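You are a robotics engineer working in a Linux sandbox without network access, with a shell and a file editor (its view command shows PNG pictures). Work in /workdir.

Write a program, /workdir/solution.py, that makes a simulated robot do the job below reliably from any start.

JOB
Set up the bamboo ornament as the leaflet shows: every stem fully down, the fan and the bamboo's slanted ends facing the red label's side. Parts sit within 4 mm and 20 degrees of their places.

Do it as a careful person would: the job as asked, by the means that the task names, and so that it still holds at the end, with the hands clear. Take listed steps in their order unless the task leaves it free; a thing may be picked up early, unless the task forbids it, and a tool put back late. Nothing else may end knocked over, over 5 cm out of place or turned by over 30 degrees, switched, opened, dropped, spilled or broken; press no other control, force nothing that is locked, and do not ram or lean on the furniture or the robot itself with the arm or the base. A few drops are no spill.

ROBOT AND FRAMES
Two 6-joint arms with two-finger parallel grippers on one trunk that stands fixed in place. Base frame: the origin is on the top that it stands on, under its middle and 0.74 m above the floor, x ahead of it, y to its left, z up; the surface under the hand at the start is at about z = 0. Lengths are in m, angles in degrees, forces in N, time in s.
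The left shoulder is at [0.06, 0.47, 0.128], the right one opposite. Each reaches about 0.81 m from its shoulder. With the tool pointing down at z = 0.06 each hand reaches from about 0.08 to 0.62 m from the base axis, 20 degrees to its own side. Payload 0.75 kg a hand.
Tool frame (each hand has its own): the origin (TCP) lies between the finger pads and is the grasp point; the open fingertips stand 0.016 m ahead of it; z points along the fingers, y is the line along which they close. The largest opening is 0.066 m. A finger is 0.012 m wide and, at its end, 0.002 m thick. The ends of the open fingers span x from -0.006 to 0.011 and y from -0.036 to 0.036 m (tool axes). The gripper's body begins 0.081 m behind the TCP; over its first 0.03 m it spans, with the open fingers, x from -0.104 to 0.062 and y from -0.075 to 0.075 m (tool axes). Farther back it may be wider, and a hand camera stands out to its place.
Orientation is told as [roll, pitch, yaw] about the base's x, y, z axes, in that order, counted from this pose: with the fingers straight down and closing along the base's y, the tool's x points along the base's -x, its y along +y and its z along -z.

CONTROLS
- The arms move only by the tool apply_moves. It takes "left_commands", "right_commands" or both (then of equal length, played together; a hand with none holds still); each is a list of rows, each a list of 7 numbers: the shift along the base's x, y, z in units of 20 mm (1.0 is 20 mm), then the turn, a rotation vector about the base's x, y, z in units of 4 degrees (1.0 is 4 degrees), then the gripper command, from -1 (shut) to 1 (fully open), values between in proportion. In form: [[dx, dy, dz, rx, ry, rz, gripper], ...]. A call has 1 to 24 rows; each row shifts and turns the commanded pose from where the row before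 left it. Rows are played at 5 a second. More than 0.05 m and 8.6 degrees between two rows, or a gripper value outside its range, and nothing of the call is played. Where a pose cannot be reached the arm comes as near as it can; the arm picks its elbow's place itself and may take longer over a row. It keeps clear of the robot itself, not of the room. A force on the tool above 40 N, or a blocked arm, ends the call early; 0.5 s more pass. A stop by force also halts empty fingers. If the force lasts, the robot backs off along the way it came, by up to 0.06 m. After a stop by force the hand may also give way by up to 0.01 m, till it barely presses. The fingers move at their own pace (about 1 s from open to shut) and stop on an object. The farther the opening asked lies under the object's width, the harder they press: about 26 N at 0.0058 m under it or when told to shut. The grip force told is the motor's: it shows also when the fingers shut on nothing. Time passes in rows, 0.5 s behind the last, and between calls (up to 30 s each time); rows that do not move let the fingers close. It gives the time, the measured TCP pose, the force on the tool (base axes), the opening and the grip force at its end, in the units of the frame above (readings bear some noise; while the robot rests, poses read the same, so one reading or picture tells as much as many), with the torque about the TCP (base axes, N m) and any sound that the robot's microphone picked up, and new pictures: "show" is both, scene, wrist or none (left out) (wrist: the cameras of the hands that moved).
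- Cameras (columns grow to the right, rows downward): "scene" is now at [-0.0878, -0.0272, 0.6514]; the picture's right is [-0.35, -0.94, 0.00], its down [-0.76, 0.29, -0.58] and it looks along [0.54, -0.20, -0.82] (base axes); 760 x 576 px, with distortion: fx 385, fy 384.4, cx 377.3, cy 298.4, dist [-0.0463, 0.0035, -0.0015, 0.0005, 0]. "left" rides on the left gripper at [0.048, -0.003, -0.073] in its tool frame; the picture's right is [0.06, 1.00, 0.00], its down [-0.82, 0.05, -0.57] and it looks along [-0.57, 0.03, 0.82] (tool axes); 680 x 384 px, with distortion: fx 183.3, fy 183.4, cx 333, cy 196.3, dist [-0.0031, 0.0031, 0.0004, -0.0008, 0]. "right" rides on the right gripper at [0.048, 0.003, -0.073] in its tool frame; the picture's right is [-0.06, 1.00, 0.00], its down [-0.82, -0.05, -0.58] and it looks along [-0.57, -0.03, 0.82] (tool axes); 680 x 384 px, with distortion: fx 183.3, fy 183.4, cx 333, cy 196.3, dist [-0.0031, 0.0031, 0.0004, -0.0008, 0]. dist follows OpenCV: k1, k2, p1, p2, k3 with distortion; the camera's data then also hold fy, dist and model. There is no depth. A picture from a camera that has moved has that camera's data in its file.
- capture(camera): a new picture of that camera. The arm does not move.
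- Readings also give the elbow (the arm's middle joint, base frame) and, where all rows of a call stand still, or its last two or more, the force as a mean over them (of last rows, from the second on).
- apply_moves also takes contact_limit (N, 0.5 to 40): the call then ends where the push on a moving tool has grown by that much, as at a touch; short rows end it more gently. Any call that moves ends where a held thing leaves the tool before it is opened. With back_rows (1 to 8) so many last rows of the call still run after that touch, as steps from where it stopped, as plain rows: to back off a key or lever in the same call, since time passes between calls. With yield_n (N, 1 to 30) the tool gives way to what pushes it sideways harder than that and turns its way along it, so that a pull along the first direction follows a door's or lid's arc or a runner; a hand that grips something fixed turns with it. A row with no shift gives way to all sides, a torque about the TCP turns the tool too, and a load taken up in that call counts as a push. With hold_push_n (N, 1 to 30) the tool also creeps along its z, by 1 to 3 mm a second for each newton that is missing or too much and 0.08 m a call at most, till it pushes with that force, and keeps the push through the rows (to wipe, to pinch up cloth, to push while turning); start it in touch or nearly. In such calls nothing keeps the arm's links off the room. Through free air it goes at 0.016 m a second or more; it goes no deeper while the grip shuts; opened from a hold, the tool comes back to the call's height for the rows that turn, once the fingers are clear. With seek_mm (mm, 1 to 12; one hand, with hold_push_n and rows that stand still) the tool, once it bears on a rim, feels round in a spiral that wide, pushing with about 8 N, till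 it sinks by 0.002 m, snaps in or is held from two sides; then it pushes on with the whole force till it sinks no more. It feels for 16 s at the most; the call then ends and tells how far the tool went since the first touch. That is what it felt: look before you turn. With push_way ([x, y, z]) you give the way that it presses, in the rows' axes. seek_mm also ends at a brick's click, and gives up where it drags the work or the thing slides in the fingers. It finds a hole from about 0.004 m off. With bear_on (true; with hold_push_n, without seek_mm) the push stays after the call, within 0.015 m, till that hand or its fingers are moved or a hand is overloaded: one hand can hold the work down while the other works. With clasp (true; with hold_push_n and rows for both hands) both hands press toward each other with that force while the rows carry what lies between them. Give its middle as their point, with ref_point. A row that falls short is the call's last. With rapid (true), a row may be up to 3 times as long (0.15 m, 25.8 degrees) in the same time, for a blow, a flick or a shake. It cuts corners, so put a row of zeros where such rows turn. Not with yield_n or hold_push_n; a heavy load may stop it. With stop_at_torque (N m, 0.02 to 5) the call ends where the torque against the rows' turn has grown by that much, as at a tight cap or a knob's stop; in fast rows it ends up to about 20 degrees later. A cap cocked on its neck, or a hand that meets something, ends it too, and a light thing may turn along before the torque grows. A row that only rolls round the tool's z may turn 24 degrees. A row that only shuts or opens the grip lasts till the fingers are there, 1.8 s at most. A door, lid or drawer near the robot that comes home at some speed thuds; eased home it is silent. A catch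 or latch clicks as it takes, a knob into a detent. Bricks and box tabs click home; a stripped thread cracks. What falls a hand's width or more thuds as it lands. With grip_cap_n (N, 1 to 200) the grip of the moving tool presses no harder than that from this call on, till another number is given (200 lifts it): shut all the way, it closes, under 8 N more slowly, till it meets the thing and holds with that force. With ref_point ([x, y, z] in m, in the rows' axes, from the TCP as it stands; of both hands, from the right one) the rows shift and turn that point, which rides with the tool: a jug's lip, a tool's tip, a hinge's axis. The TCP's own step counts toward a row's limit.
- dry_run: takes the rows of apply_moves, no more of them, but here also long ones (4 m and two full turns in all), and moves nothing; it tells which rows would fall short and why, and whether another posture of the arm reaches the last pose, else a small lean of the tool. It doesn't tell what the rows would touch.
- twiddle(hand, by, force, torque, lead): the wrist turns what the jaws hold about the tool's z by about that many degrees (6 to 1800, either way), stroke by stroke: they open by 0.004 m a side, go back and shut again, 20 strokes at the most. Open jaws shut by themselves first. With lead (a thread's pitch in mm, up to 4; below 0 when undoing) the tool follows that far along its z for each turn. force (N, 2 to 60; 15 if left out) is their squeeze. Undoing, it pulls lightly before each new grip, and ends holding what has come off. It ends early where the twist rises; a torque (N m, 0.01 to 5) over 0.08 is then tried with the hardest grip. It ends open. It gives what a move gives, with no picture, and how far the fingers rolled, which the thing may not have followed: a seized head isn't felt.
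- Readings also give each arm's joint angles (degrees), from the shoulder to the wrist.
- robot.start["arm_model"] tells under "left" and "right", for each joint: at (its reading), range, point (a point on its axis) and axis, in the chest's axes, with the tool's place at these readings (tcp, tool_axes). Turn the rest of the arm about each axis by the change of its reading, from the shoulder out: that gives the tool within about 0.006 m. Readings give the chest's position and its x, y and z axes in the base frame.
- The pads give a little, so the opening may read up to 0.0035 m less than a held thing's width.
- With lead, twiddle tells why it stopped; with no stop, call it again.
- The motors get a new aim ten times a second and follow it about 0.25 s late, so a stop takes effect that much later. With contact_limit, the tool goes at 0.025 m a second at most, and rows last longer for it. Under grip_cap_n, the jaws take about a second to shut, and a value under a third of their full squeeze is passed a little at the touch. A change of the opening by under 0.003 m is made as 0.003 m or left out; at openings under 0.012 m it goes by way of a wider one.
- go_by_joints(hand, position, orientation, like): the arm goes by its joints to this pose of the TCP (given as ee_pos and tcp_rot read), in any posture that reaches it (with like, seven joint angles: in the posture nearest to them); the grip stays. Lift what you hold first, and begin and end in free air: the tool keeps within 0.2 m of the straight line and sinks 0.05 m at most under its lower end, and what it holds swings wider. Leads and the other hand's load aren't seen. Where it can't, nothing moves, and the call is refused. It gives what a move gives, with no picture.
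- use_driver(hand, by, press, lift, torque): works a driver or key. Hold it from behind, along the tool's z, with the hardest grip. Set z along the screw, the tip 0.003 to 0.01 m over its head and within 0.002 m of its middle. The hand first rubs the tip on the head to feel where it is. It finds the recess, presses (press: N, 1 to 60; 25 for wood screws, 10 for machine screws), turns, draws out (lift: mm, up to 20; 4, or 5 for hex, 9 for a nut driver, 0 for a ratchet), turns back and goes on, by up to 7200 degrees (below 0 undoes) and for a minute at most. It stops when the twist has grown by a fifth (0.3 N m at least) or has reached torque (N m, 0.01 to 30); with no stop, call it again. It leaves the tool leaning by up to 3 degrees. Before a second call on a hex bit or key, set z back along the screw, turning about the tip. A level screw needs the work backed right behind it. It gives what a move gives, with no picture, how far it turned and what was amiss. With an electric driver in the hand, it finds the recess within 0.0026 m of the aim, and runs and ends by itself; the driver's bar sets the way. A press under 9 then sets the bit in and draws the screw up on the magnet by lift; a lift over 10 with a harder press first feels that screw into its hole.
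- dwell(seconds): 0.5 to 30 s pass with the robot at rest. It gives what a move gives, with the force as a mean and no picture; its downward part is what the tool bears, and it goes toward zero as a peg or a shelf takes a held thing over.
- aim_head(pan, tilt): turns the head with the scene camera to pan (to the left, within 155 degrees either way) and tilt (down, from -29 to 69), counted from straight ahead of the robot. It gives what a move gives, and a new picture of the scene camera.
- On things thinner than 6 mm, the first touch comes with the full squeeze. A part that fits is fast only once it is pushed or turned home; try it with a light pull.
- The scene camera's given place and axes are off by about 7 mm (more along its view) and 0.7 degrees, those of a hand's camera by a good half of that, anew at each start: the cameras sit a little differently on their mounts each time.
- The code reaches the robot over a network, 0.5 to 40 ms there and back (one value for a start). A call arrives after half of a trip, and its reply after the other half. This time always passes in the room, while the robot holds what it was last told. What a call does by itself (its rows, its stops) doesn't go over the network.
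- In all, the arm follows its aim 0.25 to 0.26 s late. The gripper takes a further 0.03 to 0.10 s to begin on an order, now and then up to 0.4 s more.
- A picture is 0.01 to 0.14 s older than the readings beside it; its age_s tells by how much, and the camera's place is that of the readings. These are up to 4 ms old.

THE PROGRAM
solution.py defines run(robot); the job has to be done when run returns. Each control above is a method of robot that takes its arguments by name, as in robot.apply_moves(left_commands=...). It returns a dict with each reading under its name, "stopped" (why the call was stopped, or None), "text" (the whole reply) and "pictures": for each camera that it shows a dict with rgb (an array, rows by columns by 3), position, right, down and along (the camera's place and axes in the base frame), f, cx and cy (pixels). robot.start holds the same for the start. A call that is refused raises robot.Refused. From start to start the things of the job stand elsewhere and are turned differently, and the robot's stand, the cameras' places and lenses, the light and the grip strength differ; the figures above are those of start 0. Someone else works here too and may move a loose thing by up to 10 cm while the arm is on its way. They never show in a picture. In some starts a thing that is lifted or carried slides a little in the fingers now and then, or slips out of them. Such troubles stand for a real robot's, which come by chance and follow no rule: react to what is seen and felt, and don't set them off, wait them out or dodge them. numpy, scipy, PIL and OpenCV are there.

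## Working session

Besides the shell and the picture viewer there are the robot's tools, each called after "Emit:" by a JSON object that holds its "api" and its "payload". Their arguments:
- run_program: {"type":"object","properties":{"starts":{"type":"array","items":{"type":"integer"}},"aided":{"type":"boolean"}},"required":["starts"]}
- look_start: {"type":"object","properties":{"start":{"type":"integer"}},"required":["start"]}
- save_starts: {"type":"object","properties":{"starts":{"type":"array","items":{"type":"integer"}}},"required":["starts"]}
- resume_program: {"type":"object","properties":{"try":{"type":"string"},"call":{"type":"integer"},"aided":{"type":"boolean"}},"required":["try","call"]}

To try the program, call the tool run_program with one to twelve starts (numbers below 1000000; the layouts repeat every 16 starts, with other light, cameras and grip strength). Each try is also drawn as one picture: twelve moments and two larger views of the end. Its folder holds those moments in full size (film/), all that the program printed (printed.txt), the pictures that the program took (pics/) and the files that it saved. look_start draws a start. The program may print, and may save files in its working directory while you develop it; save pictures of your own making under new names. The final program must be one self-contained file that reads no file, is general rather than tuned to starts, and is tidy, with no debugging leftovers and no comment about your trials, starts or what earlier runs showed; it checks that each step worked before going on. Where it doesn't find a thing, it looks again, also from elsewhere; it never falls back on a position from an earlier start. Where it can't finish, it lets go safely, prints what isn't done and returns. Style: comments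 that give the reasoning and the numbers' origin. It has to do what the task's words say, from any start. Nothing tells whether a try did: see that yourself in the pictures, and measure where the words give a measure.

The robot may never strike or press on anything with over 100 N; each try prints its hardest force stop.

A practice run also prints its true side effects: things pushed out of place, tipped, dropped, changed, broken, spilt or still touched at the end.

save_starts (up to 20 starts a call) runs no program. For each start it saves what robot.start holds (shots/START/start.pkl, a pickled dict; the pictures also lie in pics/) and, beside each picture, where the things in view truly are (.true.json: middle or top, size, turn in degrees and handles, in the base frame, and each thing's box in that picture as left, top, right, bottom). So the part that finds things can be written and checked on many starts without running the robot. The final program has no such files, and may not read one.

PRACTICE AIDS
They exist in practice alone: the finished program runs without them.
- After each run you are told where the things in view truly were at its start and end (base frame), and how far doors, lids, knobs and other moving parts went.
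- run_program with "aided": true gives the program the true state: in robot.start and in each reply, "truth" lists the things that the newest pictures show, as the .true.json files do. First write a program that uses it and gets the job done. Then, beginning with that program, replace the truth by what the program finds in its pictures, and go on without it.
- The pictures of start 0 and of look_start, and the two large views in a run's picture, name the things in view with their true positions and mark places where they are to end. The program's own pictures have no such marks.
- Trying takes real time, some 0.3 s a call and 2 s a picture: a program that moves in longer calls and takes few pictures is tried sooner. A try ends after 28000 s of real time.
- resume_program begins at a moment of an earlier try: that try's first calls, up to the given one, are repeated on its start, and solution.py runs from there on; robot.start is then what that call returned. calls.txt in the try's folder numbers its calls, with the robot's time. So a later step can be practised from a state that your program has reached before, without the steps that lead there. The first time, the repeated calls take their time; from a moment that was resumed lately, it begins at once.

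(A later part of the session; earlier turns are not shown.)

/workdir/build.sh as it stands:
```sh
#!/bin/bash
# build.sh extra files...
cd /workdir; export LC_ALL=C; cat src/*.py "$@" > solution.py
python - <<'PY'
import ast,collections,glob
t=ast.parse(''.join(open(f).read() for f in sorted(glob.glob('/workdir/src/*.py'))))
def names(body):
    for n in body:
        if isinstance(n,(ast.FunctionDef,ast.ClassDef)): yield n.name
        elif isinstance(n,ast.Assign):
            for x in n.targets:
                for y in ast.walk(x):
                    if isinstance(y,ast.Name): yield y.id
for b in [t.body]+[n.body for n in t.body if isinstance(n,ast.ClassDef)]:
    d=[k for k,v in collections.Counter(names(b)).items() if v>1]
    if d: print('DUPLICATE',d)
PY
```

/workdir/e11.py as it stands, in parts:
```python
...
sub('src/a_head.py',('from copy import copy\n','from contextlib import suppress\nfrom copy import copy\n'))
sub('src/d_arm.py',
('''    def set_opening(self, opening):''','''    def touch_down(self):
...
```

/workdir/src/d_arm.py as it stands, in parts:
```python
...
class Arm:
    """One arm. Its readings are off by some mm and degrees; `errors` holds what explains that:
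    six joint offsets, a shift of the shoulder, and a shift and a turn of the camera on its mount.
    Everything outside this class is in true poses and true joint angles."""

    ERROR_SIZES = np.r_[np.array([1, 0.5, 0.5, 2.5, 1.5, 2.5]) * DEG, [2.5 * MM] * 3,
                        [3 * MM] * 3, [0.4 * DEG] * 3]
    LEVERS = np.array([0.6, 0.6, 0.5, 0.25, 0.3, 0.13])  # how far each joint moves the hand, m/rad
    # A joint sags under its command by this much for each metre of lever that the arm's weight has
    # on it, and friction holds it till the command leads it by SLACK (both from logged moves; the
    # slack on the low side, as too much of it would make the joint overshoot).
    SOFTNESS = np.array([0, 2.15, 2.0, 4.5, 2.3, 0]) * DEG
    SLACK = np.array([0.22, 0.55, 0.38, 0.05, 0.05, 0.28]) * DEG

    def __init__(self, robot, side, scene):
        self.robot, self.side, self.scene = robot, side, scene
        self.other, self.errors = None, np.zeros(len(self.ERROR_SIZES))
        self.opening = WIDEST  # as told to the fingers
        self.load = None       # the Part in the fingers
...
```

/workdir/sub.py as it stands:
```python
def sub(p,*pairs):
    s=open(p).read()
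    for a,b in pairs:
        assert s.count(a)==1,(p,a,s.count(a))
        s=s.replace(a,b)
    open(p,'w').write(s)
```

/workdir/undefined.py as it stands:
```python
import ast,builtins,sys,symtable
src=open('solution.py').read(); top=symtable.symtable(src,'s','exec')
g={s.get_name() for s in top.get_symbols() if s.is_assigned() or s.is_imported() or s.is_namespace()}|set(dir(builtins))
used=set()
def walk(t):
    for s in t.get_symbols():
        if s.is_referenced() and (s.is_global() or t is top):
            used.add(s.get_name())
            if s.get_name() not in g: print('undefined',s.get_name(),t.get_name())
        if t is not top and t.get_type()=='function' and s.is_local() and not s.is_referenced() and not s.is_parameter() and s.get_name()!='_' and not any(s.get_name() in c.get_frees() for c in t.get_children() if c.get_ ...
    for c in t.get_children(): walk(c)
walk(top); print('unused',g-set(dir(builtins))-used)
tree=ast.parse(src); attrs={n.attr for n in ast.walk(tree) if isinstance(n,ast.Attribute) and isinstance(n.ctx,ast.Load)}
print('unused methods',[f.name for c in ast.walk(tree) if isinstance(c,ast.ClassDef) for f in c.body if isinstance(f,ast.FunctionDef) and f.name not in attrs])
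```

```bash
cd /workdir && cat src/g_find.py | head -290
```

```text
# ---------------------------------------------------------------- finding things by their colours

def bits_at(view, frames, points):
    """The view's colour bits (poses, points) where it shows these points of a thing."""
    seen_from = (inverse(view.camera) @ frames).astype(np.float32)
    x, y, z = (seen_from[:, i, :3] @ points.T + seen_from[:, i, 3:] for i in range(3))
    z = np.maximum(z, np.float32(1e-3))
    (fx, fy), (cx, cy), (width, height) = (
        v.tolist() for v in (view.lens.focal, view.lens.centre + 0.5, view.lens.size))
    return view.bits.ravel()[np.clip(y / z * fy + cy, 0, height - 1).astype(np.int32) * width
                             + np.clip(x / z * fx + cx, 0, width - 1).astype(np.int32)]


def agreement(look, frames, views, shown=None):
    """How well the views' colours bear out a thing at each of these poses: near 1 if each of its
    sections is seen in its colours, 0 if nothing is known, below 0 if they speak against it.
    Near views count most. `shown` may tell for each view which patches nothing else hides."""
    count, points = len(look.points), np.vstack([look.points, look.around])
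    right, wrong = np.zeros((2, len(frames), count), np.float32)
    filled, empty = np.zeros((2, len(frames), len(look.around)), np.float32)
    for n, view in enumerate(views):
        bits = bits_at(view, frames, points)
        bits, around = bits[:, :count], bits[:, count:]
        eyes = carry(inverse(frames), view.eye[None])[:, 0].astype(np.float32)
        distance = norm(eyes - look.points.mean(0))[:, None]
        trust = np.minimum(1, 0.22 / distance) ** 2
        facing = np.maximum(eyes @ look.areas.T - (look.points * look.areas).sum(1), 0) * (trust / distance)
        if shown is not None:
            facing *= shown[n]
        hit = bits & look.good > 0
        right += facing * hit
        wrong += facing * ((bits > 0) & ~hit & (bits & look.idle == 0))
        filled += trust * (around & look.colour > 0)
        empty += trust * ((around > 0) & (around & look.colour == 0))
    shares = (look.sections[:, None] == np.unique(look.sections)).astype(np.float32)
    shares /= norm(look.areas) @ shares
    right, wrong = right @ shares, wrong @ shares
    score = ((right - wrong) / (right + wrong + 0.04)).mean(1)
    if len(look.around):
        # A point beside the thing may lie before or behind it in most views, but not in all.
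        score -= 0.7 * np.clip((filled - 2 * empty) / (filled + empty + 0.1), 0, 1).mean(1)
    return score


class Guess:
    """What is expected of a pose before looking: a frame, and by how much (one sigma) it may be
    shifted along and turned about the axes of a pivot."""

    def __init__(self, frame, pivot, millimetres, degrees):
        self.frame, self.pivot = frame, pivot
        self.spread = np.r_[np.broadcast_to(millimetres, 3) * MM, np.broadcast_to(degrees, 3) * DEG]

    def frames(self, steps):
        """The poses that lie so many sigmas off."""
        return trued(self.pivot @ twist(steps * self.spread) @ inverse(self.pivot) @ self.frame)


def level_guess(frame, millimetres, degrees):
    return Guess(frame, frame, (millimetres, millimetres, 0), (0, 0, degrees))


def evolve(score, crowd, vary, rounds=12, size=150):
    """The best of a crowd that is thinned out and varied again and again, ever less."""
    scores = score(crowd)
    for scale, kept in zip(np.geomspace(1, 0.06, rounds), np.geomspace(size / 5, 4, rounds)):
        best = np.argsort(-scores)[:int(kept)]
        young = vary(crowd[np.resize(best, size)], scale)
        crowd, scores = np.concatenate([crowd[best], young]), np.r_[scores[best], score(young)]
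    return crowd[scores.argmax()]


def search_near(look, guess, views, rng, solids):
    """The pose near a guess that the colours bear out best, as steps of that guess."""
    shown = [view.sees(carry(guess.frame, look.points), solids) for view in views]

    def score(steps):
        return agreement(look, guess.frames(steps), views, shown) - 0.004 * (steps ** 2).sum(1)

    def vary(steps, scale):
        return steps + scale * rng.normal(0, 0.8, steps.shape) * (rng.random(steps.shape) < 0.6)

    return evolve(score, rng.normal(0, 1, (400, 6)) * np.linspace(0, 1.3, 400)[:, None], vary)


def search_level(look, views, places, yaws, rng):
    """The best pose on the table for a thing at or near one of the places (x, y), and its score."""
    def score(poses):
        return agreement(look, level_pose(*poses.T), views)

    def vary(poses, scale):
        return poses + scale * rng.normal(0, [10 * MM, 10 * MM, 8 * DEG], poses.shape)

    best = evolve(score, np.c_[places, yaws], vary)
    return level_pose(*best), score(best[None])[0]


# The space over the table in which parts are looked for, a point every centimetre.
SPACE = (grid(np.arange(-40, 680, 10), np.arange(-660, 260, 10), np.r_[8:160:12]) * MM).astype(np.float32)


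def likely_places(colour, views, others):
    """Points of SPACE, 2 cm apart, that most views show in this colour, the likeliest first."""
    right, wrong, hits = np.zeros((3, len(SPACE)), np.float32)
    for view in views:
        # Widened, as a thin thing would fall between the points.
        wide = cv2.dilate(view.bits & colour, np.ones((5, 5), np.uint8)) | view.bits & OPEN
        wide[[0, -1]] = wide[:, [0, -1]] = 0
        bits = lookup(wide, view.pixels(SPACE))
        hit, trust = bits & colour > 0, np.minimum(1, 0.22 / norm(SPACE - view.eye)) ** 2
        right, wrong, hits = right + trust * hit, wrong + trust * (bits == OPEN), hits + hit
    support = (right - 0.6 * wrong) / (right + wrong + 0.6) * (hits > 1)
    best = np.argsort(-support)[:8000]
    points = SPACE[best[support[best] > 0.1]]
    points, places = points[gaps(points, 0.0, others) > 5 * MM], []
    while len(points) and len(places) < 400:
        places.append(points[0])
        points = points[norm(points - points[0]) > 18 * MM]
    return np.array(places).reshape(-1, 3)


def lowest(kind, frames):
    """The height in mm of a part's lowest point."""
    return carry(frames, np.vstack([piece.points[::3] for piece in kind.look.pieces]))[..., 2].min(-1) / MM


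def leeway(kind, frames, solids):
    """The gap in mm between some solids and a part's axis, leaving out what may be in a hole."""
    core = np.outer(np.linspace(36, kind.length - 10, 6), Z) * MM
    return gaps(carry(frames, core), 0.0, solids).min(-1) / MM


def search_part(kind, views, places, others, base, rng):
    """The likeliest poses of a part whose colour is at one of the places, and their scores."""
    def rest(frames):
        """How far each is over what it could rest on (a top, a hole's floor), in mm."""
        on_base = np.abs(carry(inverse(base), frames[:, :3, 3])[:, :2]).max(1) < BASE_HALF * MM
        upright = frames[:, 2, 2] > 0.94
        floor = np.where(on_base, np.where(upright, HOLE_FLOOR, RIM_TOP), upright * STAND_FLOOR / 2)
        return lowest(kind, frames) - floor

    def score(frames):
        # It may also lean on something, so being off the ground costs little close to other things.
        over, gap = rest(frames), leeway(kind, frames, others)
        adrift = np.maximum(np.minimum(over, np.clip(gap, 8, 25)), -over)
        return agreement(kind.look, frames, views) - 0.015 * np.maximum(adrift - 3, 0) - 0.05 * np.maximum(4 - gap, 0)

    def vary(frames, scale):
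        # About the heart or about the foot, as either may be known better than the other.
        pivots = along(Z, rng.choice([0, kind.heart], len(frames)) * MM)
        steps = rng.normal(0, [5 * MM] * 2 + [8 * MM] + [10 * DEG] * 2 + [50 * DEG], (len(frames), 6))
        return frames @ pivots @ twist(scale * steps * (rng.random(steps.shape) < 0.5)) @ inverse(pivots)

    # It stands, or else it lies on its side or leans on something. The kale can stand on its head.
    found = []
    for tilts, count in ((0,), 600), ((45, 80, 85, 90, 180 if kind is KALE else 90), 1200):
        hearts = places[(rng.random(count) ** 2 * len(places)).astype(int)] + rng.normal(0, 4 * MM, (count, 3))
        frames = (shift(hearts) @ turn(Z, rng.uniform(0, 2 * np.pi, count))
                  @ turn(X, rng.choice(tilts, count) * DEG)
                  @ turn(Z, rng.uniform(0, 2 * np.pi, count)) @ along(Z, -kind.heart * MM))
        frames[::2, 2, 3] -= rest(frames[::2]) * MM
        found.append(evolve(score, frames, vary, rounds=13))
    return found, score(np.array(found))


# ---------------------------------------------------------------- measuring things by their outlines

def outline(look, frame, view):
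    """Points on a thing's outlines in a view, with a row for each: its place in the thing's
    frame, the outward direction in the picture, and its piece's roughness, colours and tint."""
    seen_from = inverse(view.camera) @ frame
    eye, rows, polygons = inverse(seen_from)[:3, 3], [np.zeros((0, 11))], []
    for piece in look.pieces:
        points = carry(seen_from, piece.points)
        pixels, shown = view.lens.pixels(points), points[:, 2] > 8 * MM
        if piece.normals is not None:
            shown &= (unit(eye - piece.points) * piece.normals).sum(1) > 0.12
            second = np.flatnonzero(shown & np.roll(shown, -1))
            first = (second + 1) % len(points)
        else:
            first = np.flatnonzero(shown)
            if len(first) > 2:
                first = first[cv2.convexHull(pixels[first].astype(np.float32), returnPoints=False)[:, 0]]
            second = np.roll(first, -1)
        if len(first) < 3:
            continue
        sides = pixels[second] - pixels[first]
        outward = unit(sides)[:, ::-1] * [1, -1]
        # A point every 2.5 pixels, as the middle of the piece is seen; 90 points at the most.
        pixel = norm(points.mean(0)) / view.lens.focal[0]
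        ends = np.r_[0, np.cumsum(np.minimum(
            norm(sides), norm(piece.points[second] - piece.points[first]) / pixel))]
        count = int(np.clip(ends[-1] / 2.5, 4, 90))
        at = np.interp((np.arange(count) + 0.5) * ends[-1] / count, ends, np.arange(len(ends)))
        side, share = at.astype(int), at[:, None] % 1
        hull = len(polygons) if piece.normals is None else -1
        rows.append(np.c_[piece.points[first[side]] * (1 - share) + piece.points[second[side]] * share,
                          outward[side], piece.colours[first[side]] & piece.colours[second[side]],
                          np.tile([piece.rough, *piece.tint, hull], (count, 1))])
        if hull >= 0:
            polygons.append((pixels[first], outward, piece.rough / pixel))
    rows = np.vstack(rows)
    pixels = view.lens.pixels(carry(seen_from, rows[:, :3]))
    keep = lookup(view.bits, pixels) > 0
    for n, (corners, outward, rough) in enumerate(polygons):
        inside = (pixels @ outward.T - (corners * outward).sum(1)).max(1) < 0.5 + rough
        keep &= ~inside | (rows[:, 10] == n) | (rows[:, 10] < 0)
    rows = rows[keep]
    return rows[:, :3], rows[:, 3:5], rows[:, 6], rows[:, 5].astype(np.uint16), rows[:, 7:10]


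ACROSS = np.arange(-15, 15.1, 0.5)  # pixels across an outline at which its edge is looked for


def edge_profiles(view, line, outward, colours, tint):
    """Along the line through each point of an outline: how sharply the picture changes, and how
    much that looks like the edge of this thing. Its colours help but are not a must, since a
    glossy skin mirrors its surroundings where it is seen at a slant."""
    sideways = (0.7 * outward[:, None, ::-1] * [1, -1]).astype(np.float32)
    rgb = sum(cv2.remap(view.rgb, line + n * sideways, None, cv2.INTER_LINEAR).astype(np.float32)
              for n in (-1, 0, 1)) / 3
    bits = lookup(view.bits, line)
    step = np.roll(rgb, 2, 1) - np.roll(rgb, -2, 1)
    change = np.where(colours[:, None], norm(step), np.maximum((step * tint[:, None]).sum(2), 0))
    own = bits & colours[:, None] > 0
    inside = sum(np.roll(own, n, 1) * 1.0 for n in (2, 3, 5)) / 3
    outside = sum(np.roll(own, -n, 1) * 1.0 for n in (3, 4, 6)) / 3
    contrast = change / (40 + np.minimum(np.roll(rgb, 3, 1), np.roll(rgb, -3, 1)).mean(2))
    likeness = np.tanh(1.5 * contrast) * np.where(colours[:, None], (0.3 + 0.8 * inside) * (1 - 0.75 * outside), 1)
    likeness *= ((change >= np.roll(change, 1, 1)) & (change > np.roll(change, -1, 1))
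                 & (np.roll(bits, 2, 1) > 0) & (np.roll(bits, -2, 1) > 0) & (np.abs(ACROSS) < 12.5))
    return change, likeness


Fit = namedtuple("Fit", "frame steps count merit")
# Merit tells how well an outline lies on edges: over 0.6 for a true fit, mostly under 0.45 for a false one.
FOUND, FAINT = 0.5, 0.27


class Fitter:
    """Fits a thing's outline to the edges in some views, near a guess. Solids may hide it.
    Edges that `known` things (look, frame) account for count for little: the rim of a hole is
    easily taken for the foot that hangs before it. Each view as a whole may be off by `wobble`."""

    Edges = namedtuple("Edges", "slopes magnify noise worth change likeness")

    def __init__(self, look, guess, views, solids, known=(), wobble=0.5 * MM):
        self.look, self.guess, self.views, self.solids, self.wobble = look, guess, views, solids, wobble
        self.explained = [view.edges_of(known) for view in views]

    def edges(self, steps):
        """A row for each outline point that shows at a pose. Its slopes tell how far it moves
        outward, in pixels, with each of the steps and with each view's wobble."""
        frames = self.guess.frames(steps + np.vstack([np.zeros(6), 0.01 * np.eye(6)]))
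        blocks = []
        for n, view in enumerate(self.views):
            traits = outline(self.look, frames[0], view)
            free = view.sees(carry(frames[0], traits[0]), self.solids) if len(traits[0]) else []
            if not np.any(free):
                continue
            points, outward, rough, colours, tint = (trait[free] for trait in traits)
            places = carry(frames, points)
            pixels = view.pixels(places)
            magnify = norm(view.pixels(places[0] + MM * unit(np.cross(
                places[0] - view.eye, outward[:, ::-1] * [1, -1] @ view.camera[:3, :2].T))) - pixels[0]) / MM
            slopes = np.zeros((len(points), 6 + 2 * len(self.views)))
            slopes[:, :6] = ((pixels[1:] - pixels[0]) * outward).sum(2).T / 0.01
            slopes[:, 6 + 2 * n:8 + 2 * n] = outward * self.wobble * magnify[:, None]
            line = (pixels[0][:, None] + outward[:, None] * ACROSS[:, None]).astype(np.float32)
            change, likeness = edge_profiles(view, line, outward, colours, tint)
            # Neighbouring points err alike, the more so on a ragged head: each counts for a share only.
            worth = np.where(rough < MM, 1 / 3, 1 / 12)
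            blocks.append((slopes, magnify, np.hypot(0.35, rough * magnify), worth, change,
                           likeness * (1 - 0.85 * lookup(self.explained[n], line))))
        return self.Edges(*map(np.concatenate, zip(*blocks))) if blocks else None

    @staticmethod
    def rewards(edges, width):
        """What each point gains by lying at each place on its line, if it may be off by `width`."""
        near = np.zeros(edges.likeness.shape)
        for n in range(-9, 10):
            near = np.maximum(near, np.roll(edges.likeness, n, 1) * np.exp(-0.5 * (n / 2 / width[:, None]) ** 2))
        return np.log1p(near / 0.25)

    def leap(self, steps, rng):
        """The best pose within the lines' reach, as far as the outline moves in proportion."""
        edges = self.edges(steps)
        if edges is None:
            return steps
        table = self.rewards(edges, np.hypot(edges.noise + 0.4, self.wobble * edges.magnify))
        slopes, starts = edges.slopes[:, :6], np.arange(len(table)) * len(ACROSS)
```

```bash
cd /workdir && sed -n 291,530p src/g_find.py; cat src/bb_looks.py
```

```text
        def score(crowd):
            at = np.clip(2 * ((crowd - steps) @ slopes.T - ACROSS[0]) + 0.5, 0, len(ACROSS) - 1).astype(np.intp)
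            return table.ravel()[starts + at] @ edges.worth - 0.5 * (crowd ** 2).sum(1)

        def vary(crowd, scale):
            # By about as many pixels in every direction, unless the guess is narrower than that.
            spread = np.linalg.inv(np.eye(6) + slopes.T @ slopes / len(slopes) / (2.5 * scale) ** 2)
            return crowd + rng.normal(0, 1, crowd.shape) * rng.random((len(crowd), 1)) @ np.linalg.cholesky(spread).T

        return evolve(score, vary(np.tile(steps, (1500, 1)), 3), vary, size=300)

    def refine(self, steps=np.zeros(6), slack=1.2 * MM):
        """The fit nearest to a pose, which may be off by `slack`."""
        state = np.r_[steps, np.zeros(2 * len(self.views))]
        for reach in np.geomspace(slack, 0.3 * MM, 3):
            edges = self.edges(state[:6])
            if edges is None:
                return Fit(self.guess.frames(state[:6]), state[:6], 0, 0)
            rows, expected = np.arange(len(edges.noise)), edges.slopes[:, 6:] @ state[6:]
            width = np.hypot(edges.noise + 0.4, reach * edges.magnify)
            peak = (edges.likeness * np.exp(-0.5 * ((ACROSS - expected[:, None]) / width[:, None]) ** 2)).argmax(1)
            before, top, after = (edges.change[rows, np.clip(peak + n, 0, len(ACROSS) - 1)] for n in (-1, 0, 1))
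            found = ACROSS[peak] + 0.25 * np.clip((after - before) / (2 * top - before - after + 1e-6), -1, 1)
            slopes, offsets = edges.slopes / edges.noise[:, None], (found - expected) / edges.noise
            move, likeness = np.zeros(len(state)), edges.likeness[rows, peak]
            for tolerance in (width / edges.noise, (width / edges.noise + 1.5) / 2, 1.5):
                left = offsets - slopes @ move
                weight = edges.worth * np.minimum(1, 2 * likeness) / (1 + (left / tolerance) ** 2) ** 1.5
                normal = slopes.T * weight @ slopes + np.eye(len(state))
                move = np.linalg.solve(normal, slopes.T @ (weight * offsets) - state)
            state = state + move
        reward = np.log1p(likeness * np.exp(-0.5 * (left / 1.5) ** 2) / 0.25).mean()
        return Fit(self.guess.frames(state[:6]), state[:6], len(rows), reward - 0.006 * state @ state)

    def locate(self, rng, by_colour=False):
        """The best fit anywhere near the guess. A loose guess is first narrowed down by colour."""
        starts = [np.zeros(6)]
        if by_colour:
            starts.append(search_near(self.look, self.guess, self.views, rng, self.solids))
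        best = max((self.refine(self.leap(steps, rng)) for steps in starts), key=lambda fit: fit.merit)
        for _ in range(2):
            best = max(best, self.refine(self.leap(best.steps, rng)), key=lambda fit: fit.merit)
        return best


def part_guess(kind, frame, millimetres, degrees, turning):
    return Guess(frame, frame @ along(Z, kind.heart * MM), millimetres,
                 (degrees, degrees, turning if kind.faces else 0))


def best_views(views, points, count):
    """Those that have most of the points in the picture, and are nearest."""
    worth = np.array([view.covers(points).mean() / norm(view.eye - points.mean(0)) for view in views])
    return [views[n] for n in np.argsort(-worth)[:count] if worth[n] > 0]


def axis_points(kind, frame):
    return carry(frame, along(Z, np.linspace(25, kind.length, 5) * MM)[:, :3, 3])


def rest_guess(kind, frame):
    """The pose at rest that a fit may have missed, or None. Few views leave a part's lean unsure,
    and a stem that is gripped askew jams in its hole; so a standing part is tried plumb. A lying
    stem that seems to reach into the table has been taken for its shadow, and is tried level."""
    axis, heart = frame[:3, 2], carry(frame, kind.heart * MM * Z[None])[0]
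    if axis[2] > 0.9:
        floor = min((0, STAND_FLOOR, HOLE_FLOOR), key=lambda z: abs(z - frame[2, 3] / MM))
        plumb = level_pose(*heart[:2], heading(frame)) @ along(Z, floor * MM)
        return part_guess(kind, plumb, (3, 3, 2), 1, 15)
    if abs(axis[2]) < 0.2 and lowest(kind, frame) < -2:
        level = shift(heart) @ turn(unit(np.cross(Z, axis)), np.arcsin(axis[2])) @ shift(-heart) @ frame
        level = along(Z, -lowest(kind, level) * MM) @ level
        return Guess(level, shift((heart + level[:3, 3]) / 2), (6, 6, 1), (1, 1, 4))
    return None


def fit_standing(kind, frame, views, scene, others):
    """Fits a part near a frame. A pose at rest is taken unless it fits clearly worse, and a fit
    that reaches into the table or into other things loses merit."""
    views = best_views(views, axis_points(kind, frame), 5)
    fit = Fitter(kind.look, part_guess(kind, frame, 5, 7, 30), views, others).locate(scene.rng, by_colour=True)
    guess = rest_guess(kind, fit.frame)
    if guess:
        rest = Fitter(kind.look, guess, views, others).locate(scene.rng, by_colour=fit.frame[2, 2] < 0.5)
        fit = rest if rest.merit > fit.merit - 0.17 else fit
    intrusion = max(-3 - lowest(kind, fit.frame), 0) + 3 * max(-leeway(kind, fit.frame, others), 0)
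    return fit._replace(merit=fit.merit - 0.04 * intrusion)


def look_alikes(kind, frame):
    """The poses easily taken for this one: turned about its axis or, lying, end for end."""
    heart = along(Z, kind.heart * MM)
    rolls = np.arange(0, 360 / kind.faces, 90) if kind.faces else [0]
    return [frame @ heart @ turn(X, flip * DEG) @ turn(Z, roll * DEG) @ inverse(heart)
            for flip in ((0, 180) if frame[2, 2] < 0.5 else (0,)) for roll in rolls if flip or roll]


def find_part(kind, hint, views, scene):
    """Looks for a part at a hinted frame, if any, then anywhere among the things found so far. A
    candidate found by colour has to be borne out by its outline. Gives the best Fit, or None."""
    others = scene.things()
    fits = [] if hint is None else [fit_standing(kind, hint, views, scene, others)]
    rest = [view.without(scene.standing()) for view in views]
    colours = (PURPLE, NEEDLES) if kind is KALE else (kind.colour,)  # on its head it is all green
    places = np.vstack([likely_places(colour, rest, others + FIXED) for colour in colours])
    for _ in range(4):
        if not len(places) or any(fit.merit > 0.8 * kind.plain and fit.count > 40 for fit in fits):
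            break
        near = norm(places - places[0]) < 0.13
        frames, scores = search_part(kind, rest, places[near][:30], others + FIXED, scene.base, scene.rng)
        for frame, score in zip(frames, scores):
            if score > max(0, scores.max() - 0.15):
                fits.append(fit_standing(kind, frame, views, scene, others))
        places = places[~near]

    def best():
        return max((fit for fit in fits if fit.count > 40), key=lambda fit: fit.merit, default=None)

    if best() and (best().merit < kind.plain or best().frame[2, 2] < 0.5):
        fits += [fit_standing(kind, frame, views, scene, others) for frame in look_alikes(kind, best().frame)]
    return best()


def find_block(look, views, middle, reach, scene, solids, hints=()):
    """Looks for the base or a stand within reach of a point, and at hinted frames. Gives a Fit."""
    rng = scene.rng
    by_colour, _ = search_level(look, views, middle[:2] + rng.uniform(-reach, reach, (2500, 2)),
                                rng.uniform(-np.pi, np.pi, 2500), rng)
    return max((Fitter(look, level_guess(frame, 5, 5), best_views(views, carry(frame, look.points[::5]), 5),
                       solids).locate(rng) for frame in [by_colour, *hints]), key=lambda fit: fit.merit)


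def find_stands(views, scene):
    """Looks for each stand that is not known yet, under the parts that come in it. As these cannot
    stand by themselves, a faint outline will do. In bright light the wood loses its colour, so it
    is also tried with any two of its holes under two of the parts."""
    for half, (kinds, holes) in STOCK.items():
        feet = [part.point(0) * [1, 1, 0] for part in scene.standing()
                if part.kind in kinds and part.upright and scene.hole_of(part) is None]
        hints = [level_pose(*laid_over((i, j), (a[:2], b[:2])))
                 for (a, b), (i, j) in product(combinations(feet, 2), permutations(holes, 2))
                 if abs(norm(a - b) - norm(i - j)) < 8 * MM]
        for foot in feet:
            if half not in scene.stands:
                fit = find_block(STANDS[half], views, foot, 60 * MM, scene, scene.things(), hints)
                stand = block(fit.frame, *half, STAND_TOP)
                if fit.merit > FAINT and stand.distance(foot[None] + 10 * MM * Z)[0] < -5 * MM:
                    scene.stands[half] = stand


def fit_stand(half, views, scene, millimetres):
    """The Fit of a stand within about so many mm of its place."""
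    stand = scene.stands[half]
    guess = level_guess(stand.frame @ along(Z, -STAND_TOP / 2 * MM), millimetres, 0.8 * millimetres)
    hiding = [solid for solid in scene.things() if solid is not stand] + scene.loads()
    return Fitter(STANDS[half], guess, views, hiding).locate(scene.rng)


def stand_gone(half, before, after, scene):
    """Whether a stand that showed in earlier views is plainly not there in later ones."""
    fit = fit_stand(half, after, scene, 4)
    return fit.merit < FAINT and fit.count > 60 and borne_out(fit_stand(half, before, scene, 4))


def track_stands(views, scene):
    """Follows a stand that has been moved. One that is seen nowhere still counts as in its place."""
    for half, stand in scene.stands.items():
        if belied(fit_stand(half, views, scene, 2)):
            hiding = [solid for solid in scene.things() if solid is not stand]
            fit = find_block(STANDS[half], views, stand.frame[:3, 3], 0.13, scene, hiding)
            if borne_out(fit):
                scene.stands[half] = block(fit.frame, *half, STAND_TOP)


def find_leaflet(views, scene):
    """It leans at the table's far side and faces the robot."""
    rng = scene.rng
    frame, score = search_level(LEAFLET_LOOK, views, rng.uniform([0.3, -0.5], [0.65, 0.2], (3000, 2)),
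                                rng.uniform(-130, -50, 3000) * DEG, rng)
    return frame if score > 0.3 else None


def borne_out(fit):
    return fit.merit > FOUND and fit.count > 30


def belied(fit):
    return fit.merit < 0.42 and fit.count > 40


def absent(part, fit, views, scene):
    """Whether both a fit near its place and the colours there speak against a part."""
    look, solids = part.kind.look, scene.things(part)
    shown = [view.sees(carry(part.frame, look.points), solids) for view in views]
    return belied(fit) and agreement(look, part.frame[None], views, shown)[0] < 0.1


def track_base(views, scene):
    """Follows the base if it has been nudged or moved, and then corrects each view's camera by
    it, so that what is measured in them is true to the base's holes."""
    hiding = scene.things(base=False) + scene.loads()
    fit = Fitter(BASE_LOOK, level_guess(scene.base, 2, 1), views, hiding).refine(slack=4 * MM)
    if fit.count > 60 and fit.merit < 0.75:  # the base's outline is plainer than any part's
        other = find_block(BASE_LOOK, views, scene.base[:3, 3], 0.13, scene, hiding)
        if borne_out(other) and other.merit > fit.merit + 0.15:
            fit = other
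    if borne_out(fit):
        scene.move_base(fit.frame)
    for view in views:
        seen = Fitter(BASE_LOOK, Guess(scene.base, view.camera, 0.8, 0.25), [view], hiding, wobble=0).refine()
        if borne_out(seen):
            view.camera = scene.base @ inverse(seen.frame) @ view.camera
    return borne_out(fit)


def swing_way(part):
    """The direction in which a held part's foot moves if it swings about the line between the pads."""
    return unit(np.cross(part.holder.tool[:3, 1], part.frame[:3, 2]))


def swing_shows(part, view, solids):
    """Whether a view has a held part's lower stem in sight, and from across the way it can swing."""
    stem = part.point([4, 17, 30])
    return (view.covers(stem) & view.sees(stem, solids) & (np.abs(unit(stem - view.eye) @ swing_way(part)) < 0.8)).any()


def grip_guess(part, scale, swing, slide):
    """A held part may have swung by so many degrees, and slid along its axis by so many mm."""
    axis, across = part.frame[:3, 2], swing_way(part)
    pivot = pose(np.c_[across, np.cross(axis, across), axis],
                 part.point((part.holder.tool[:3, 3] - part.point(0)) @ axis / MM))
    return Guess(part.frame, pivot, (min(0.7 * swing, 7.5), 1.4 * scale, slide),
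                 (1.6 * scale, swing, 6 * scale if part.kind.faces else 0))


# ---------------------------------------------------------------- how things look
# Each pixel gets a bit for every colour that it could be. The ranges of hue (degrees), saturation
# and brightness hold about nine in ten pixels of that surface, in light and in shade.
COLOUR_RANGES = [
    ((46, 102), (0.56, 1), (14, 170)),    # bamboo
    ((68, 132), (0.2, 0.64), (8, 160)),   # pine needles, the kale's outer leaves
    ((25, 48), (0.85, 1), (60, 255)),     # the fan
    ((-2, 12), (0.55, 1), (30, 255)),     # berries, the fan's sun, the label
    ((-23, -1), (0.3, 0.95), (40, 255)),  # plum blossom
    ((-80, -22), (0.3, 1), (25, 255)),    # kale
    ((10, 29), (0.33, 0.85), (18, 175)),  # stems
    ((27, 62), (0.22, 0.84), (100, 255)),  # light wood, the bamboos' cut
    ((-120, 240), (0, 0.25), (125, 255)),  # paper, the base's top
    ((5, 45), (0.3, 0.8), (30, 215)),     # the leaflet's brown pictures
    ((-120, 240), (0, 1), (0, 75))]       # holes, deep shade, the robot
LIT_GREEN = ((68, 105), (0.33, 1), (150, 255))  # a bamboo that lies has the lamps full on it
GREEN, NEEDLES, GOLD, RED, PINK, PURPLE, BROWN, WOOD, PALE, PRINT, DARK, OPEN = (
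    1 << bit for bit in range(len(COLOUR_RANGES) + 1))  # OPEN: not covered by the own fingers
DARKER, YELLOWER = unit(np.array([(-1, -1, -1), (1.5, 0.7, -1.5)]))  # tints, as directions in RGB
TABLE_TINT = np.array([1.04, 1, 0.91])  # in the light that these ranges are for
PART_COLOURS = GREEN | NEEDLES | GOLD | RED | PINK | PURPLE


def colour_bits(rgb):
    hsv = cv2.cvtColor(cv2.GaussianBlur(rgb.astype(np.float32), (3, 3), 0.6), cv2.COLOR_RGB2HSV)
    hsv[..., 0] = (hsv[..., 0] + 120) % 360 - 120
    bits = np.zeros(rgb.shape[:2], np.uint16)
    for bit, ranges in [*enumerate(COLOUR_RANGES), (0, LIT_GREEN)]:
        bits |= (cv2.inRange(hsv, *zip(*ranges)) > 0).astype(np.uint16) << bit
    return bits


def ring(radius, z, count=24, slope=0.0, start=0.0):
    angle = (np.arange(count) + start) * 2 * np.pi / count
    x, y = radius * np.cos(angle), radius * np.sin(angle)
    return np.c_[x, y, z + slope * y]


class Look:
    """A thing's appearance, given in mm in its own frame.
    Patches are bits of its surface, for finding it: each has a place, an area (as a vector along
    its normal), the colours that speak for it and those that say nothing. They come in numbered
    sections, which all count alike.
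    Points around it are such that its main colour has to end before them.
    Pieces give the outlines that serve to measure it: convex hulls of points or, if they have
    `normals`, closed lines on its surface, with their inside to the left. That inside is known
    by its colours or by a tint against the outside. The real line strays from theirs by `rough`."""

    Piece = namedtuple("Piece", "points rough colours tint normals")

    def __init__(self, colour=0):
        self.colour = colour
        self.points, self.areas, self.around = np.zeros((3, 0, 3), np.float32)
        self.good, self.idle, self.sections = np.zeros((3, 0), np.uint16)
        self.pieces = []

    def add_patches(self, section, points, areas, good, idle=0):
        self.sections = np.append(self.sections, np.full(len(points), section))
        self.points = np.vstack([self.points, MM * points], dtype=np.float32)
        self.areas = np.vstack([self.areas, np.broadcast_to(areas, points.shape)], dtype=np.float32)
        self.good = np.append(self.good, np.full(len(points), good, np.uint16))
        self.idle = np.append(self.idle, np.full(len(points), idle, np.uint16))

    def add_around(self, *points):
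        self.around = np.vstack([self.around, *(MM * np.array(p) for p in points)], dtype=np.float32)

    def add_piece(self, points, rough, colours=0, tint=(0, 0, 0), normals=None):
        colours = np.broadcast_to(colours, len(points)).astype(np.uint16)
        self.pieces.append(self.Piece(MM * points, rough * MM, colours, tint, normals))

    def add_round_patches(self, section, profile, count, good, idle=0, keep=None):
        """Of the surface turned from a profile [(z, radius)], a ring of them every 7 mm or so."""
        for (z0, r0), (z1, r1) in zip(profile, profile[1:]):
            rings = max(1, round(np.hypot(z1 - z0, r1 - r0) / 7))
            for n in range(rings):
                z, r = z0 + (z1 - z0) * (n + 0.5) / rings, r0 + (r1 - r0) * (n + 0.5) / rings
                start = 0.382 * len(self.points) / count  # staggered by the golden angle
                points = ring(max(r - 1, 0), z, count, start=start)
                areas = ring(z1 - z0, r0 - r1, count, start=start)
                kept = keep(points) if keep else slice(None)
                self.add_patches(section, points[kept], areas[kept] * 2 * np.pi * r / count / rings,
                                 good, idle)

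    def add_flat_patches(self, section, frame, x, y, step, good, idle=0):
        """Of a rectangle in the x-y plane of a frame (whose position is in mm as well)."""
        counts = [max(1, round((high - low) / step)) for low, high in (x, y)]
        points = grid(*(np.linspace(low, high, 2 * count + 1)[1::2]
                        for (low, high), count in zip((x, y), counts)), [0])
        area = (x[1] - x[0]) * (y[1] - y[0]) / len(points)
        self.add_patches(section, carry(frame, points), area * frame[:3, 2], good, idle)
```

```bash
cd /workdir && python - <<'EOF'
from sub import sub
sub('src/d_arm.py',
('''leads it by SLACK (both from logged moves; the
    # slack on the low side, as too much of it would make the joint overshoot).''',
'''leads it by SLACK (both measured as command less
    # reading; the slack on the low side, as too much of it would make the joint overshoot).'''))
EOF
./build.sh && python undefined.py | grep -v "unused local"; awk 'length>120' solution.py; python -c "
import ast;t=ast.parse(open('/workdir/solution.py').read());print(type(t.body[-1]).__name__,t.body[-1].name)"; cp solution.py final_v1.py; md5sum solution.py
```

```text
unused {'run', 'stand_look', 'Grasps'}
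unused methods []
FunctionDef run
7a813c45a85b034cbef23d1439c7e3ca  solution.py
```

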